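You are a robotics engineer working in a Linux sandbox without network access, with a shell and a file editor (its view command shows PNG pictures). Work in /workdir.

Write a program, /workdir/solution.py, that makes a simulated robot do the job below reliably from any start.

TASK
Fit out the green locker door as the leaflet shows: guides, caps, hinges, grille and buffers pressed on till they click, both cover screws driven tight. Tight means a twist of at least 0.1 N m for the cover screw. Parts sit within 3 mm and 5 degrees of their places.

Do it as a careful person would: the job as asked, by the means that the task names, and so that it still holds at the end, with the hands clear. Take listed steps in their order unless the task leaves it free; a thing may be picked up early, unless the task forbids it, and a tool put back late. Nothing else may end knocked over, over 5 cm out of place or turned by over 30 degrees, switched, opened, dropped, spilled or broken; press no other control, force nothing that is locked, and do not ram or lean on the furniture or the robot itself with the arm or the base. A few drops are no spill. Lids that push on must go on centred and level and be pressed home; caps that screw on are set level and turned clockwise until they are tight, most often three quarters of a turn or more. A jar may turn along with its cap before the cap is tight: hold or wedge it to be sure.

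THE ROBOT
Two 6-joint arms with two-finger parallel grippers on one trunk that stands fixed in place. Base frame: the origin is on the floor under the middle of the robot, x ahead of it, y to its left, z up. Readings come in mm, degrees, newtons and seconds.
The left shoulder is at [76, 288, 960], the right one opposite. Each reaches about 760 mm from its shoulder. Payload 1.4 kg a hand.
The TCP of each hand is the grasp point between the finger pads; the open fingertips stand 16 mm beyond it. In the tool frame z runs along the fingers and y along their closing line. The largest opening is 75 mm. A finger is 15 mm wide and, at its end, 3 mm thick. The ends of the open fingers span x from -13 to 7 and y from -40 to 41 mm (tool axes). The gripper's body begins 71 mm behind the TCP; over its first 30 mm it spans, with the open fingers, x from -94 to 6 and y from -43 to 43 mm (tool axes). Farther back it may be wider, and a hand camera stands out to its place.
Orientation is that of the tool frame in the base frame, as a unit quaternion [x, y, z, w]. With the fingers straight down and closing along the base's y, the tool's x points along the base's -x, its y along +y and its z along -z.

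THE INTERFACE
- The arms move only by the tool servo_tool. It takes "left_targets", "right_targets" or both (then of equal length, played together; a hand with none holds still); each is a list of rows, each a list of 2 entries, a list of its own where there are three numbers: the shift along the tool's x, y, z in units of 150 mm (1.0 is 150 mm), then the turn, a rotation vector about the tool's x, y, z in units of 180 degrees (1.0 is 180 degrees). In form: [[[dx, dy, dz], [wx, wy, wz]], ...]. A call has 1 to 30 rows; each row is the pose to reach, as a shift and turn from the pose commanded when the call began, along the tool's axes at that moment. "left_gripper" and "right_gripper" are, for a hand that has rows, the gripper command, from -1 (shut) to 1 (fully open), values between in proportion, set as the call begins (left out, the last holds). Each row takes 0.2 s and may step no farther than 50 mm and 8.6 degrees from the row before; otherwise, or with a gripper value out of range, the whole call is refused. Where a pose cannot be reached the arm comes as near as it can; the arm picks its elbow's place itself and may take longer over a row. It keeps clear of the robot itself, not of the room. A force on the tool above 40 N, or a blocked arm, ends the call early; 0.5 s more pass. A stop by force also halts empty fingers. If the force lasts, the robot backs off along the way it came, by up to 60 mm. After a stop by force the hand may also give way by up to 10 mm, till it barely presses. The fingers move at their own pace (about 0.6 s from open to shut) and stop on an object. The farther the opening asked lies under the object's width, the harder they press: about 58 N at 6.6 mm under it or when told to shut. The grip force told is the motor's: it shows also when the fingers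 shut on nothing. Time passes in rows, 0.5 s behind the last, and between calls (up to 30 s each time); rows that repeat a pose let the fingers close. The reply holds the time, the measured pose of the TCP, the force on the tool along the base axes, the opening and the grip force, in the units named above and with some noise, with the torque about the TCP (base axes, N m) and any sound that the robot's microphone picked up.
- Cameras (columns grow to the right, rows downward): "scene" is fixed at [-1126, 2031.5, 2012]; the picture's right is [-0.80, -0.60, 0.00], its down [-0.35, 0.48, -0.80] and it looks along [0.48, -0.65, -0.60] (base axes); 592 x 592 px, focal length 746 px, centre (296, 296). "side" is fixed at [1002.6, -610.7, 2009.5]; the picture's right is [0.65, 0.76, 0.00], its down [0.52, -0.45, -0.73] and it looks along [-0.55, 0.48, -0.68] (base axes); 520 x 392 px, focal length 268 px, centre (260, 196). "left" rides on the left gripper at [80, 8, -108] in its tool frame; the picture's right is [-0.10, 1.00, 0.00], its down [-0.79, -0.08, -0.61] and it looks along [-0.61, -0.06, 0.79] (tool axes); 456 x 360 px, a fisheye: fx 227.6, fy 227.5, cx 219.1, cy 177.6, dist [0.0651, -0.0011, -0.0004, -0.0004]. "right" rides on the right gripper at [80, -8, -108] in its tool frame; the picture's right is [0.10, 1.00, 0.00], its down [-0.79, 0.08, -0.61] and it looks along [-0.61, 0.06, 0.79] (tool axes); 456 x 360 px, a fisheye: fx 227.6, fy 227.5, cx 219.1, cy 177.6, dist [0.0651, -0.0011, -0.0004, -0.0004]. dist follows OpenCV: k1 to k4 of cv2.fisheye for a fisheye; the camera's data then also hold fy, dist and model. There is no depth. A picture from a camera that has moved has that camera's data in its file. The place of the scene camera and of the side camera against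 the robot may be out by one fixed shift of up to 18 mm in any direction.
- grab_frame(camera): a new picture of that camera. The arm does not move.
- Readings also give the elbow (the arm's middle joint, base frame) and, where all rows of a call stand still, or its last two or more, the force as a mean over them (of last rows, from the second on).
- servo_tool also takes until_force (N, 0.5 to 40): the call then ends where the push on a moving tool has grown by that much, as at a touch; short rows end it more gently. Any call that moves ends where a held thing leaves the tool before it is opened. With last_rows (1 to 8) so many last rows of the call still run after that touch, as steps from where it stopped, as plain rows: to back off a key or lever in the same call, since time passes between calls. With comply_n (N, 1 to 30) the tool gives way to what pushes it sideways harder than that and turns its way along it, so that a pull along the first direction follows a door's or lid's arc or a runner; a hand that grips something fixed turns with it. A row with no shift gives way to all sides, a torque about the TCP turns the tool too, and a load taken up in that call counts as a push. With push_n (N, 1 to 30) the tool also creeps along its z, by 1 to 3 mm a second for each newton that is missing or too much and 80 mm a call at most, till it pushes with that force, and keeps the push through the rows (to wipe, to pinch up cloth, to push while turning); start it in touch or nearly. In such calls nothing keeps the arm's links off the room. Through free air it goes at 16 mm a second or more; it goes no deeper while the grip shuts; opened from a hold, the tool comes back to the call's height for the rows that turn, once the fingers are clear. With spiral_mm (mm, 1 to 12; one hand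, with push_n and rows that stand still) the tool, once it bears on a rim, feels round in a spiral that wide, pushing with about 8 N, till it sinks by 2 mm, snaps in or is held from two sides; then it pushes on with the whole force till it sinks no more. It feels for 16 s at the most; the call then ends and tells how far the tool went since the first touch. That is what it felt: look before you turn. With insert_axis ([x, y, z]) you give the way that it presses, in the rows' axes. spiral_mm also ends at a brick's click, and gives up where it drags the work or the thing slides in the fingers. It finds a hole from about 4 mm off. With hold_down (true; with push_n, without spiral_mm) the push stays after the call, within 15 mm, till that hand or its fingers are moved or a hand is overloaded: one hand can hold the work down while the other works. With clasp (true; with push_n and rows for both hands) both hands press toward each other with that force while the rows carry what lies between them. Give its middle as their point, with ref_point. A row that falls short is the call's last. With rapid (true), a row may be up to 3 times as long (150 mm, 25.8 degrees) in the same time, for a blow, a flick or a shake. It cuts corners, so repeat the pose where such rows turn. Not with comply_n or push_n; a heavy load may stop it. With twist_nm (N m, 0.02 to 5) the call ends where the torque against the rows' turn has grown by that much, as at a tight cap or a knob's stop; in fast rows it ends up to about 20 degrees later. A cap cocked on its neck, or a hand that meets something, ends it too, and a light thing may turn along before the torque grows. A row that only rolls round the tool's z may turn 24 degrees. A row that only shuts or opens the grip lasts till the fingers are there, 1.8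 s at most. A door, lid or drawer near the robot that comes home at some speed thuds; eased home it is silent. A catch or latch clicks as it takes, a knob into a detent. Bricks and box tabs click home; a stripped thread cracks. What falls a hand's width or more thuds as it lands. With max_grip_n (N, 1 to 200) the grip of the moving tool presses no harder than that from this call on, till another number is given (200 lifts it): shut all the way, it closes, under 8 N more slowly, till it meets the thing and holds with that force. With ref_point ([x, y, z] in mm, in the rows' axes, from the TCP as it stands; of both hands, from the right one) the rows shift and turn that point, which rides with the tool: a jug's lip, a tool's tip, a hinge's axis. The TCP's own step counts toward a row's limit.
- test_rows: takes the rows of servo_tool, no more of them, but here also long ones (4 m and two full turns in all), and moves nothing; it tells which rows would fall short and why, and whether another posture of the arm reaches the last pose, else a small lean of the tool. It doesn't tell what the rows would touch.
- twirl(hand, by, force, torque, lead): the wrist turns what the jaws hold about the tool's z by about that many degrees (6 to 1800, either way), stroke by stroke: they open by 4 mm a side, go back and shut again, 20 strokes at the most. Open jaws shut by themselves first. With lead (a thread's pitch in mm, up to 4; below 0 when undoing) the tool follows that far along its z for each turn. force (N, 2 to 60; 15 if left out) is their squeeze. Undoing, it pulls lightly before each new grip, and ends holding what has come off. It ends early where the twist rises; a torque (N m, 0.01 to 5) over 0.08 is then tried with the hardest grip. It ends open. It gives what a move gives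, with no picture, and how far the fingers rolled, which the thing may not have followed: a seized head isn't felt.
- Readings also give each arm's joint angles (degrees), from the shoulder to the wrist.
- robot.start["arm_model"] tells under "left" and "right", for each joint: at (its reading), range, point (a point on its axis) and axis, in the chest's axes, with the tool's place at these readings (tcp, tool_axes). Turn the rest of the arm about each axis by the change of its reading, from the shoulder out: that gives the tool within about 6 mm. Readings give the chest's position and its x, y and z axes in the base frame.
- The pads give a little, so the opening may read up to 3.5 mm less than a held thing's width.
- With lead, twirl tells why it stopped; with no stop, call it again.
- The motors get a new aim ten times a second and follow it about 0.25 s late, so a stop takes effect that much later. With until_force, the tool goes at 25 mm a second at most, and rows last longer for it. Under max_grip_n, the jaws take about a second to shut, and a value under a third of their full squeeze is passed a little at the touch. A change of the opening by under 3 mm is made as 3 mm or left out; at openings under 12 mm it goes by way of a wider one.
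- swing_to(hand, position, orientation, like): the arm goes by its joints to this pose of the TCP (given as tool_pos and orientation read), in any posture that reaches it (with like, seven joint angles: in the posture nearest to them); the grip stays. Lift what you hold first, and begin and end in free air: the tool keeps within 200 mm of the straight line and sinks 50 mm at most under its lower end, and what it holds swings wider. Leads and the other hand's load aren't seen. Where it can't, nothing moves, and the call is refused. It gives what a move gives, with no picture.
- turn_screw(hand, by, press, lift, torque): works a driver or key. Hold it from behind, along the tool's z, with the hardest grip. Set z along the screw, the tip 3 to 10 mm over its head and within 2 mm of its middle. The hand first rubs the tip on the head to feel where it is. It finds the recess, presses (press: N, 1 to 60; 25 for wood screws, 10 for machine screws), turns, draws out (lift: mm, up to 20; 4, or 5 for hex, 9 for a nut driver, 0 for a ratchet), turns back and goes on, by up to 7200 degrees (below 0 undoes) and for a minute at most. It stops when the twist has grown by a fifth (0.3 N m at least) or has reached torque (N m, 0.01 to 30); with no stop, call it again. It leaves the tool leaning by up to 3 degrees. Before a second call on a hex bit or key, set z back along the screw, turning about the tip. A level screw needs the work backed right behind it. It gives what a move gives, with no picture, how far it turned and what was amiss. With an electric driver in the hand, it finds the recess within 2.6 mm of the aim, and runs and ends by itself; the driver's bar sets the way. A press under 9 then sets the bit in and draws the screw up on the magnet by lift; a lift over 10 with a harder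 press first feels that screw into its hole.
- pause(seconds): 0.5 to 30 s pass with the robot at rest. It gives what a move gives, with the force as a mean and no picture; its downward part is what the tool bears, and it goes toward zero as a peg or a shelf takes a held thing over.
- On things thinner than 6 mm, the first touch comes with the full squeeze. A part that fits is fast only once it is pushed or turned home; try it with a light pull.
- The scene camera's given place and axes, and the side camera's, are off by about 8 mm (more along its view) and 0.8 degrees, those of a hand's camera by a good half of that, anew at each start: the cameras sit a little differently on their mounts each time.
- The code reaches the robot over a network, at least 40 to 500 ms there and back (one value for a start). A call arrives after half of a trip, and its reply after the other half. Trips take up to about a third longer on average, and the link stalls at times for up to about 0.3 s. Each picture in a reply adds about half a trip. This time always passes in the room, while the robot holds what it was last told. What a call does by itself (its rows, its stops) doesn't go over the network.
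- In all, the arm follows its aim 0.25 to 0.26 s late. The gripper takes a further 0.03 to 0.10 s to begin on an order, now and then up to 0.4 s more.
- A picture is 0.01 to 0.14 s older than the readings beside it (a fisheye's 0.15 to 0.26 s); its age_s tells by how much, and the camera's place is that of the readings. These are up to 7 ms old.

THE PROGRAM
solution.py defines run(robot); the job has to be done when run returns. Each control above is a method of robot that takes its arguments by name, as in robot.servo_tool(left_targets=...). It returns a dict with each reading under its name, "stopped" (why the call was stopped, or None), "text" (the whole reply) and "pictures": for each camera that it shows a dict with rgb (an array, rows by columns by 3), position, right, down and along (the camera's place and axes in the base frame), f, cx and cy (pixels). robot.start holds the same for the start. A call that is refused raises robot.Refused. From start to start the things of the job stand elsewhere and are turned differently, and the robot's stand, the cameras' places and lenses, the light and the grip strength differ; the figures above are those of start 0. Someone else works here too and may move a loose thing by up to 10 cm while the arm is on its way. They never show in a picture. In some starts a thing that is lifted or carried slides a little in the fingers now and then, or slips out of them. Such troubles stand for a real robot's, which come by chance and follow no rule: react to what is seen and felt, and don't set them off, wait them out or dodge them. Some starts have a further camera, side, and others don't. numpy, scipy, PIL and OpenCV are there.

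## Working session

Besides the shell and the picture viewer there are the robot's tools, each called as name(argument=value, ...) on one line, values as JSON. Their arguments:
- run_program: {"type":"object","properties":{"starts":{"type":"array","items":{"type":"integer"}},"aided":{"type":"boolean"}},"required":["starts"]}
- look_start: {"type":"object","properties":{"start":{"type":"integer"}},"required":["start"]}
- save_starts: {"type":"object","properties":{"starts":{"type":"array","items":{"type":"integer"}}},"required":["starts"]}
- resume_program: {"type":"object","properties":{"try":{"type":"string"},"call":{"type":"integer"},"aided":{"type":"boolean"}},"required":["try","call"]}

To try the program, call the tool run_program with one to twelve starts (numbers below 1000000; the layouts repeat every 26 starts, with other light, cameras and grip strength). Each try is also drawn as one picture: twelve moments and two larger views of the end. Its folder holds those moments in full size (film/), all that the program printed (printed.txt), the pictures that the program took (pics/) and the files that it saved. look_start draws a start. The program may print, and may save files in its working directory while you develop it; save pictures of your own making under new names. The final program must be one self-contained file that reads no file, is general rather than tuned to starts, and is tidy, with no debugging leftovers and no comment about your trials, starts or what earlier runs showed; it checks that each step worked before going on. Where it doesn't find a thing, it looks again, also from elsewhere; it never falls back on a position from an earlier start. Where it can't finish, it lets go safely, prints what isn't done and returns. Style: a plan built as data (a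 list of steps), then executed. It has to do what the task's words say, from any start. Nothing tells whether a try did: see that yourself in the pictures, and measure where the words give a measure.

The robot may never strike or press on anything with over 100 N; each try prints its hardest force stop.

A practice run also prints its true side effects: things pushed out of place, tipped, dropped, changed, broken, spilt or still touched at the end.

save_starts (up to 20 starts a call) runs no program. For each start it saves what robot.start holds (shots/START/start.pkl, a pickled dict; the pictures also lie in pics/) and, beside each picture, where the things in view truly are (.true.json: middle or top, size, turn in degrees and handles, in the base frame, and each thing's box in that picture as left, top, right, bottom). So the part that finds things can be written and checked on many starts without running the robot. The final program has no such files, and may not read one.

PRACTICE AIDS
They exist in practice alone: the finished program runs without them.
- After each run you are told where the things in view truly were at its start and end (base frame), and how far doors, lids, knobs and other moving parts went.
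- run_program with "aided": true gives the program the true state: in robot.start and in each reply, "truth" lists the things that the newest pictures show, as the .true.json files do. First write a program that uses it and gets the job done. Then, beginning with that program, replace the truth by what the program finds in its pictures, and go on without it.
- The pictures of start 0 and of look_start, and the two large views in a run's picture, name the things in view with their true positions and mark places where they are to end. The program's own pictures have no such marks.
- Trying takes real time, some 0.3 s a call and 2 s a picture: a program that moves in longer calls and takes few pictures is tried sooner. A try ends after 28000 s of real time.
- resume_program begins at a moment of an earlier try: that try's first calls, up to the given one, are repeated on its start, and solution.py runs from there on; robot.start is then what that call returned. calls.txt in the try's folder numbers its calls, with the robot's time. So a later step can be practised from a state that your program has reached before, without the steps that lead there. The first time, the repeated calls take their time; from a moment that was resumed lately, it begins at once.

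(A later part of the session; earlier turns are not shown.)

```bash
cd /workdir; wc -l src/*.py dev/*.py
```

```text
   244 src/10_geometry.py
   116 src/20_models.py
    75 src/25_kinds.py
   229 src/30_vision.py
    68 src/40_kinematics.py
   174 src/50_arm.py
   148 src/60_bench.py
   301 src/64_finding.py
    80 src/70_survey.py
     2 src/99_debug.py
    53 dev/ba0.py
    25 dev/base0.py
     9 dev/build.py
    35 dev/cam.py
    34 dev/d1.py
    12 dev/dbg.py
    95 dev/exp.py
    14 dev/f1.py
    12 dev/f2.py
     7 dev/f3.py
    33 dev/fit_hand.py
    45 dev/fit_hand2.py
    18 dev/fp.py
    26 dev/g1.py
    16 dev/j1.py
    27 dev/j2.py
    30 dev/kin.py
    41 dev/l1.py
    30 dev/l2.py
    19 dev/l3.py
    20 dev/l4.py
    17 dev/l5.py
  1437 dev/lib.py
    12 dev/mont.py
    14 dev/plot.py
    26 dev/ps.py
    26 dev/q1.py
    12 dev/q2.py
    94 dev/r6.py
    43 dev/refine.py
    21 dev/s1.py
     9 dev/s2.py
    16 dev/s3.py
     8 dev/s4.py
    41 dev/s5.py
    18 dev/s6.py
    21 dev/s7.py
   122 dev/shape.py
    46 dev/sv.py
  4021 total
```

```bash
cd /workdir; cat src/10_geometry.py src/20_models.py src/25_kinds.py
```

```text
import copy
import functools
import itertools
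from dataclasses import dataclass, field

import cv2
import numpy as np
from scipy.sparse.csgraph import connected_components
from scipy.spatial import ConvexHull
from scipy.spatial.transform import Rotation

HANDS = ("left", "right")
SIDE = {"left": 1, "right": -1}
X, Y, Z = np.eye(3)


# ---------------------------------------------------------------- geometry

def first(items):
    return items[0]


def unit(v):
    v = np.asarray(v, float)
    return v / (np.linalg.norm(v, axis=-1, keepdims=True) + 1e-12)


def rot(vector):
    """Rotation matrix of a rotation vector in degrees."""
    return cv2.Rodrigues(np.radians(np.asarray(vector, float)))[0]


def rotvec(matrix):
    """Rotation vector in degrees of a rotation matrix or pose."""
    m = np.asarray(matrix)[:3, :3]
    skew = np.array([m[2, 1] - m[1, 2], m[0, 2] - m[2, 0], m[1, 0] - m[0, 1]]) / 2
    sine, cosine = np.linalg.norm(skew), (np.trace(m) - 1) / 2
    if cosine > -0.99:
        return unit(skew) * np.degrees(np.arctan2(sine, cosine))
    axis = np.linalg.eigh(m + m.T)[1][:, 2]
    return axis * (1 if axis @ skew >= 0 else -1) * np.degrees(np.arctan2(sine, cosine))


def frame(place=(0, 0, 0), turn=(0, 0, 0)):
    """Pose from a position and a rotation (a vector in degrees, or a matrix)."""
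    pose = np.eye(4)
    pose[:3, :3] = turn if np.ndim(turn) == 2 else rot(turn)
    pose[:3, 3] = place
    return pose


def inverse(pose):
    return frame(-pose[:3, :3].T @ pose[:3, 3], pose[:3, :3].T)


def carry(pose, points):
    """The points moved by a pose, or by each of many."""
    if pose.ndim > 2:
        return points @ pose[..., :3, :3].swapaxes(-1, -2) + pose[..., None, :3, 3]
    return np.asarray(points, float) @ pose[:3, :3].T + pose[:3, 3]


def shifted(pose, shift):
    return frame(pose[:3, 3] + shift, pose[:3, :3])


def nudged(pose, step, about=None):
    """The pose shifted by step[:3] and turned by step[3:] about a point, in the outer axes."""
    about = pose[:3, 3] if about is None else about
    turn = rot(step[3:6])
    return frame(turn @ (pose[:3, 3] - about) + about + step[:3], turn @ pose[:3, :3])


def offset(pose, origin):
    """The step that nudges origin into pose."""
    return np.r_[pose[:3, 3] - origin[:3, 3], rotvec(pose[:3, :3] @ origin[:3, :3].T)]


def blend(a, b, share):
    return nudged(a, offset(b, a) * share)


def lever(arm, axes=np.eye(3)):
    """How a step along and about these axes nudges a pose that lies at the end of this arm."""
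    return np.block([[axes, np.radians(np.cross(axes.T, arm)).T], [np.zeros((3, 3)), axes]])


def angle_between(a, b):
    return np.degrees(np.arccos(np.clip(unit(a) @ unit(b), -1, 1)))


def turn_onto(a, b):
    """The smallest rotation that takes direction a to direction b."""
    axis = np.cross(a, b)
    if np.linalg.norm(axis) < 1e-9:
        axis = np.cross(a, X if abs(unit(a)[0]) < 0.9 else Y)
    return rot(unit(axis) * angle_between(a, b))


def least_squares(residuals, prior, start=None, knee=2.0, rounds=6):
    """Robust Gauss-Newton fit with a zero-mean prior (spreads or a covariance). Gives the solution and the data's information."""
    pull = np.linalg.inv(prior) if np.ndim(prior) == 2 else np.diag(np.asarray(prior, float) ** -2)
    x = np.zeros(len(pull)) if start is None else np.array(start, float)
    for turn in range(rounds):
        r = residuals(x)
        if turn % 3 == 0:
            slopes = np.stack([(residuals(x + step) - r) / 0.02 for step in np.eye(len(x)) * 0.02], 1)
        weight = 1 / (1 + (r / (knee * max(1, 3 - turn))) ** 2)
        information = slopes.T @ (slopes * weight[:, None])
        x -= np.linalg.solve(information + pull, slopes.T @ (weight * r) + pull @ x)
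    return x, information


# ---------------------------------------------------------------- solid models

class Solid:
    """A convex solid of one paint, less some convex holes."""

    def __init__(self, points, paint=None, holes=()):
        points = np.asarray(points, float)
        hull = ConvexHull(points)
        self.corners = points[hull.vertices]
        _, first, face = np.unique(np.round(hull.equations, 3) + 0.0, axis=0, return_index=True, return_inverse=True)
        self.normals, self.reach = hull.equations[first, :3], -hull.equations[first, 3]
        self.paint, self.holes = paint, list(holes)
        face = face.ravel()
        self.edges = np.array([points[np.delete(hull.simplices[i], k)]
                               for i, beside in enumerate(hull.neighbors) for k, j in enumerate(beside)
                               if i < j and face[i] != face[j]])

    def edge_points(self, spacing):
        points = [self.corners]
        for a, b in self.edges:
            count = int(np.linalg.norm(b - a) // spacing)
            points.append(np.linspace(a, b, count + 2)[1:-1])
        return np.concatenate(points)

    def distance(self, points):
        """Signed distance of the points from the solid; an underestimate off its edges."""
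        return (points @ self.normals.T - self.reach).max(-1)


def box(xs, ys, zs, paint=None, holes=(), bevel=0.0):
    """A box between these bounds; its upright edges may be rounded."""
    xs, ys = sorted(xs), sorted(ys)
    plan = [(xs[i] + (1 - 2 * i) * bevel * a, ys[j] + (1 - 2 * j) * bevel * b)
            for i in (0, 1) for j in (0, 1) for a, b in ((0, 1), (0.134, 0.5), (0.5, 0.134), (1, 0))]
    return Solid([(x, y, z) for x, y in set(plan) for z in zs], paint, holes)


def peg(centre, profile, paint=None, holes=(), axis=2, sides=16):
    """A turned solid through the (radius, height) pairs of its profile."""
    angles = (np.arange(sides) + 0.5) * 2 * np.pi / sides
    grow = 2 / (1 + np.cos(np.pi / sides))
    points = np.array([(centre[0] + grow * r * np.cos(a), centre[1] + grow * r * np.sin(a), h)
                       for r, h in profile for a in angles])
    return Solid(np.roll(points, axis + 1, 1), paint, holes)


def rod(centre, radius, heights, paint=None, holes=(), axis=2, sides=16):
    return peg(centre, [(radius, h) for h in heights], paint, holes, axis, sides)


def span(half):
    return -half, half


class Model:
    """A rigid body of solids, with numbered faces for drawing."""

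    def __init__(self, *solids):
        self.solids = solids
        faces, self.paints, self.groups, self.normals, self.labels = {}, [], [], [], {}
        for solid in solids:
            for piece in [solid] + solid.holes:
                sign, paint = 1 if piece is solid else -1, piece.paint or solid.paint
                smooth = connected_components(piece.normals @ piece.normals.T > np.cos(np.radians(33)))[1]
                base, labels = len(self.paints), []
                for normal, reach, patch in zip(sign * piece.normals, sign * piece.reach, smooth):
                    key = (paint, *np.round(normal, 2) + 0.0, round(reach, 1))
                    if key not in faces:
                        faces[key] = len(self.paints)
                        self.paints.append(paint)
                        self.groups.append((base, patch))
                        self.normals.append(normal)
                    labels.append(faces[key])
                self.labels[id(solid), id(piece)] = np.array(labels)
        self.groups = np.unique(self.groups, axis=0, return_inverse=True)[1].ravel()
        self.normals = np.array(self.normals)
        outlines = [solid.edge_points(30) for solid in solids]
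        self.outline = np.concatenate(outlines)
        self.starts = np.cumsum([0] + [len(points) for points in outlines[:-1]])
        self.corners = np.concatenate([solid.corners for solid in solids])
        self.low, self.high = self.corners.min(0), self.corners.max(0)
        self.middle, self.radius = (self.low + self.high) / 2, np.linalg.norm(self.high - self.low) / 2

    def distance(self, points):
        return np.min([solid.distance(points) for solid in self.solids], 0)

    def filling(self, spacing):
        """Points that fill the body, at most this far apart."""
        filled = []
        for solid in self.solids:
            axes = [np.linspace(a + 0.2, b - 0.2, int((b - a) / spacing) + 2)
                    for a, b in zip(solid.corners.min(0), solid.corners.max(0))]
            points = np.stack(np.meshgrid(*axes), -1).reshape(-1, 3)
            filled.append(points[np.all([solid.distance(points) < 0] + [hole.distance(points) > 0 for hole in solid.holes], 0)])
        return np.concatenate(filled)


class Relief:
    """The heights of some bodies, seen from above, over a level ground."""

    def __init__(self, bodies, low, high, ground, cell=1.0):
        self.low, self.cell = np.array(low, float), cell
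        self.heights = np.full(np.ceil((high - self.low) / cell).astype(int) + 1, ground, np.float32)
        for model, pose in bodies:
            for solid in model.solids:
                self.add(solid, pose)

    def add(self, solid, pose):
        spots = (carry(pose, solid.corners)[:, :2] - self.low) / self.cell
        (i0, j0), (i1, j1) = np.clip([spots.min(0), spots.max(0) + 2], 0, self.heights.shape).astype(int)
        xs, ys = self.low[0] + np.arange(i0, i1)[:, None] * self.cell, self.low[1] + np.arange(j0, j1) * self.cell
        top, bottom = np.full((2, i1 - i0, j1 - j0), [[[np.inf]], [[-np.inf]]])
        for normal, reach in zip(solid.normals @ pose[:3, :3].T, solid.reach):
            level = (reach + normal @ pose[:3, 3] - normal[0] * xs - normal[1] * ys) / (normal[2] or 1e-9)
            top, bottom = (np.minimum(top, level), bottom) if normal[2] >= 0 else (top, np.maximum(bottom, level))
        area = self.heights[i0:i1, j0:j1]
        np.maximum(area, np.where(top > bottom, top, -np.inf), out=area)

    def grown(self, margin):
        """The same with everything wider by a margin."""
        other, size = copy.copy(self), 2 * round(margin / self.cell) + 1
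        other.heights = cv2.dilate(self.heights, cv2.getStructuringElement(cv2.MORPH_ELLIPSE, (size, size)))
        return other

    def at(self, points):
        spots = [np.clip((points[..., k] - self.low[k]) / self.cell + 0.5, 0, self.heights.shape[k] - 1).astype(np.int32) for k in (0, 1)]
        return self.heights[spots[0], spots[1]]

    def clearance(self, points):
        """How far each set of points could sink."""
        return (points[..., 2] - self.at(points)).min(-1)


# ---------------------------------------------------------------- the kit and the hand
# All measures are in mm. The kit's frame lies on the board under the middle of the door, with x toward
# the hinges and z up. A part's frame lies at its foot and is parallel to the kit's when it is fitted.

BOTH = (1, -1)
TABLE = -12.0
FLOOR = 2.8
LOCK = -55.0


def dot(centre, radius, height):
    return rod(centre, radius, (height - 0.3, height + 1), "black", sides=12)


def stud(centre, radius, height, paint="pin", foot=1.0):
    return peg(centre, [(radius, foot), (radius, height - 1.6), (radius - 1, height)], paint, sides=12)


def collar(x, y, length, width):
    inside = box((x - length + 1.9, x + length - 1.9), (y - width + 1.9, y + width - 1.9), (FLOOR, 12))
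    return box((x - length, x + length), (y - width, y + width), (1, 7.6), "green", [inside])


def door_side(s):
    notch = box((LOCK - 15 * s - 7, LOCK - 15 * s + 7), (160 * s, 180 * s), (14, 30))
    return [box((109.8 * s, 108.3 * s), span(169.6), (0, 19.5), "green"),
            box(span(109.8), (169.6 * s, 168.1 * s), (0, 19.5), "green", [notch]),
            rod((LOCK, 68 * s), 6, (1, 31.6), "pin"),
            peg((LOCK, 68 * s), [(6, 31.6), (4.8, 34)], "steel", [dot((LOCK, 68 * s), 3, 34)]),
            collar(LOCK - 15 * s, 135 * s, 15.4, 10.4),
            stud((LOCK + 15 * s, 40 * s), 2.5, 15), stud((-92, 103 * s), 3, 13), stud((22, 141.8 * s), 3.1, 17.4),
            stud((75.7, 92 * s), 2.8, 11.4), stud((75.7, 124 * s), 2.8, 11.4)]


def board_side(s):
    return [box((-120, -111), (146 * s, 171 * s), (0, 7.5), "brown"),
            box((-120, -87), (171 * s, 180 * s), (0, 7.5), "brown"),
            box((86, 114), (171 * s, 180 * s), (0, 7.5), "brown"),
            box((5 + 55 * s - 4.3, 5 + 55 * s + 4.3), (334, 406), (0, 12), "brown"),
            rod((-148.3, -246.5 + 25 * s), 7.7, (0, 11), "brown", [rod((-148.3, -246.5 + 25 * s), 3.2, (1, 30), sides=12)])]


DOOR = Model(box(span(109.8), span(169.6), (0, FLOOR), "green"), collar(76, 0, 20.4, 42.4),
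             box((63.6, 88.4), span(33.8), (1, FLOOR + 0.3), "black"), *door_side(1), *door_side(-1))
BOARD = Model(box((-199.7, 140), span(428.5), (TABLE, 0), "wood"), *board_side(1), *board_side(-1),
              box((-82, -48), (208, 242), (0, 6.5), "brown", [rod((-65, 225), 8.5, (0.2, 30))]),
              box((-196, -182), (326, 422), (0, 0.3), "paper"))
TABLE_TOP = Model(box((-235, 330), span(640), (TABLE - 30, TABLE), "table"))

SHAPES = {
    "lock case": Model(box(span(25), span(50), (0, 10), "steel", bevel=3.5, holes=[
        dot((15, 40), 3, 10), dot((-15, -40), 3, 10), rod((0, 0), 8, (-1, 11), "shade"),
        rod((0, 22), 8.2, (-1, 11), "shade"), box(span(4.6), (22, 40.8), (-1, 11), "shade"),
        box(span(20), (-34, -18), (2, 11))])),
    "barrel": Model(rod((0, 0), 7.6, (0, 25.4), "brass"), box(span(4), (0, 18.5), (0, 25.4), "brass"),
                    rod((0, 0), 5.5, (20, 25.7), "steel"), box(span(0.5), span(4), (20, 25.9), "black")),
    "follower": Model(rod((0, 0), 7.5, (0, 10.5), "brass"), box(span(21), span(7), (10.5, 13.5), "brass", bevel=5),
                      box(span(4), span(4), (13.5, 27.5), "slate"),
                      *[stud((15 * s, 0), 2.5, 24.5, "brass", 13.5) for s in BOTH]),
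    "dead bolt": Model(box(span(19), span(7), (0, 12), "slate"), box((2.6, 15.5), span(5), (12, 24), "slate")),
    "rod guide": Model(Solid([(a * (13 - c), b * (7.8 - c), z) for a in BOTH for b in BOTH
                              for c, z in ((1.2, 0), (0, 1.2), (0, 25.6))],
                             "white", [box(span(5.6), span(20), (14.6, 40))])),
    "latch rod": Model(rod((0, 0), 7.2, (0, 4), "steel", [rod((0, 0), 2.9, (-1, 6), "shade", sides=12)]),
                       Solid([(s * x, y, z) for s in BOTH for x, y in ((5, 4), (5, 171), (2, 177.6)) for z in (0, 4)],
                             "steel")),
    "lock cover": Model(box(span(28), span(76.5), (0, 33), "green", [
        box(span(26), span(90), (-1, 27)), *[rod((0, 68 * s), 3.7, (20, 40), "shade", sides=12) for s in BOTH]])),
    "cover screw": Model(peg((0, 0), [(2, 0), (3, 1), (3, 14)], "steel", sides=12),
                         peg((0, 0), [(5.5, 14), (5.5, 17), (4.5, 18)], "steel")),
    "grille": Model(box(span(17.8), span(39.8), (0, 16.2), "cream", bevel=1.5, holes=[
        box((x - 1.35, x + 1.35), span(33.3), (1, 30), "black") for x in (-10.2, -3.4, 3.4, 10.2)])),
    "hinge": Model(box((-10.5, 16), span(26), (0, 2.5), "steel", [dot((0, 16 * s), 3, 2.5) for s in BOTH], bevel=2),
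                   box((13.3, 16), span(26), (0, 19.5), "steel"), rod((19.5, 14.5), 6.3, span(26), "steel", axis=1),
                   rod((19.5, 14.5), 3, span(29), "slate", axis=1, sides=12)),
    "stiffener": Model(box(span(20), span(154), (0, 1.8), "steel",
                           [rod((0, 142 * s), 3.5, (-1, 5), "shade", sides=12) for s in BOTH]),
                       box(span(12.8), span(126.5), (1.8, 15.7), "steel",
                           [box(span(11.4), span(200), (2.1, 14.3), "shade")])),
    "push cap": Model(peg((0, 0), [(8, 0), (8, 15.8), (5, 18.8)], "rubber", [rod((0, 0), 3.4, (-1, 12), "black", sides=12)])),
    "buffer": Model(peg((0, 0), [(7, 0), (7, 19.8), (5, 22)], "red", [rod((0, 0), 3.4, (-1, 12), "black", sides=12)])),
    "screwdriver": Model(peg((0, 0), [(10, -83), (13.5, -78), (13.5, -14), (9, -8)], "amber", axis=0),
                         peg((0, 0), [(9, -8), (12.5, 0), (12.5, 11), (8, 16)], "amber", axis=0),
                         rod((0, 0), 3, (16, 84), "steel", axis=0, sides=12)),
    "leaflet": Model(Solid([(x, 210 * s, z) for s in BOTH for x, z in ((0, 4), (145, 265), (148, 264), (3, 4))], "print"),
                     box((0, 193), span(210), (0, 4), "print")),
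}

TIP = 14.7
FINGER_SECTIONS = [(TIP, -5.5, 0.0, 2.4, 2.4), (-11.2, -29.3, 0.6, 6.9, 4.0), (-29.5, -46.5, 1.8, 14.3, 6.0),
                   (-52.5, -60.0, 3.2, 23.6, 20.0), (-61.8, -60.0, 3.2, 23.6, 23.6)]


def finger(s, rack):
    """A finger at no opening, from its sections (z, back, inside, outside at the front and at the back)."""
    cuts = [[(x, s * y, z) for x, y in ((6.3, inner), (6.3, outer), (back, inner), (back, rear))]
            for z, back, inner, outer, rear in FINGER_SECTIONS]
    solids = [Solid(a + b, "hand") for a, b in itertools.pairwise(cuts)]
    if rack:
        solids += [box((-60, 6.3), (3.2 * s, 23.5 * s), (-67.9, -61.8), "hand"),
                   box((-14, 6.3), (-34.9 * s, 5 * s), (-67.9, -63.2), "hand")]
    return Model(*solids)


def palm(s):
    return Model(box((-88, -4), (-38 * s, 45 * s), (-80, -68.5), "hand"), box((-80, 5), span(25), (-80, -77), "hand"),
                 rod((-44, 0), 27, (-150, -80), "hand"))


GRIPPERS = {hand: (palm(side), finger(1, side == 1), finger(-1, side == -1)) for hand, side in SIDE.items()}


def gripper_bodies(hand, pose, gap):
    return [(model, pose @ frame((0, s * gap / 2, 0))) for model, s in zip(GRIPPERS[hand], (0, 1, -1))]


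# ---------------------------------------------------------------- kinds of parts

ROUND = [frame(turn=Z * angle) for angle in range(0, 360, 15)]
HALF_TURN = ROUND[::12]


class Kind:
    """A kind of part: its shape, its main paint and the turns that leave it as it was."""

    def __init__(self, name, paint, symmetry=ROUND[:1], tumbles=True):
        self.name, self.model, self.paint, self.symmetry = name, SHAPES[name], paint, symmetry
        self.cell = float(np.clip(self.model.radius / 20, 1.5, 4))
        self.filling = self.model.filling(0.7 * self.cell)
        self.centre, self.bulk, self.tumbles = self.filling.mean(0), ConvexHull(self.model.corners).area, tumbles

    def apart(self, a, b):
        """The least step between two poses of such a part, about its centre."""
        steps = [offset(a @ turn @ frame(self.centre), b @ frame(self.centre)) for turn in self.symmetry]
        step = min(steps, key=lambda step: np.linalg.norm(step[3:]))
        if self.symmetry is ROUND:
            step[3:] = rotvec(turn_onto(b[:3, 2], a[:3, 2]))
        return step

    def rests(self):
        """The poses in which it lies still with its centre over the origin, each with the tilt that would tip it."""
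        if not self.tumbles:
            return [(frame(-self.centre * (1, 1, 0) - self.model.low[2] * Z), 90)]
        found, corners = [], self.model.corners - self.centre
        for *down, height in np.unique(np.round(ConvexHull(corners).equations, 4), axis=0) * (1, 1, 1, -1):
            pose = frame(height * Z, turn_onto(down, -Z))
            points = carry(pose, corners)
            inset = cv2.pointPolygonTest(cv2.convexHull(points[points[:, 2] < 0.1, :2].astype(np.float32)), (0, 0), True)
            found.append((pose @ frame(-self.centre), np.degrees(np.arctan2(inset, height))))
        rests = []
        for pose, steadiness in sorted(found, key=lambda rest: -rest[1]):
            if steadiness > -4 and all(angle_between(pose[2, :3], (other @ turn)[2, :3]) > 30
                                      for other, _ in rests for turn in self.symmetry):
                rests.append((pose, steadiness))
        return rests

    def twins(self, pose):
        """The poses in which it would look much the same."""
        poses = [pose]
        for axis in (Z, X, Y):
            other = pose @ nudged(np.eye(4), np.r_[0, 0, 0, 180 * axis], self.model.middle)
            if self.tumbles and all(np.linalg.norm(self.apart(other, each)[3:]) > 10 for each in poses):
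                poses.append(other)
        return poses[1:]

    def headings(self, rest, step):
        """The rest turned about the upright in steps of about so many degrees, but for turns that change nothing."""
        same = sum(angle_between(rest[2, :3], (rest @ turn)[2, :3]) < 1 for turn in self.symmetry)
        return [frame(turn=Z * angle) @ rest for angle in np.linspace(0, 360 / same, max(1, round(360 / same / step)), False)]


KINDS = {kind.name: kind for kind in (
    Kind("lock case", "steel"),
    Kind("barrel", "brass"),
    Kind("follower", "brass", HALF_TURN),
    Kind("dead bolt", "slate"),
    Kind("rod guide", "white", HALF_TURN),
    Kind("latch rod", "steel", [np.eye(4), frame(4 * Z, 180 * Y)]),
    Kind("lock cover", "green", HALF_TURN),
    Kind("cover screw", "steel", ROUND),
    Kind("grille", "cream", HALF_TURN),
    Kind("hinge", "steel"),
    Kind("stiffener", "steel", HALF_TURN),
    Kind("push cap", "rubber", ROUND),
    Kind("buffer", "red", ROUND),
    Kind("screwdriver", "amber", tumbles=False),
    Kind("leaflet", "print", tumbles=False),
)}
```

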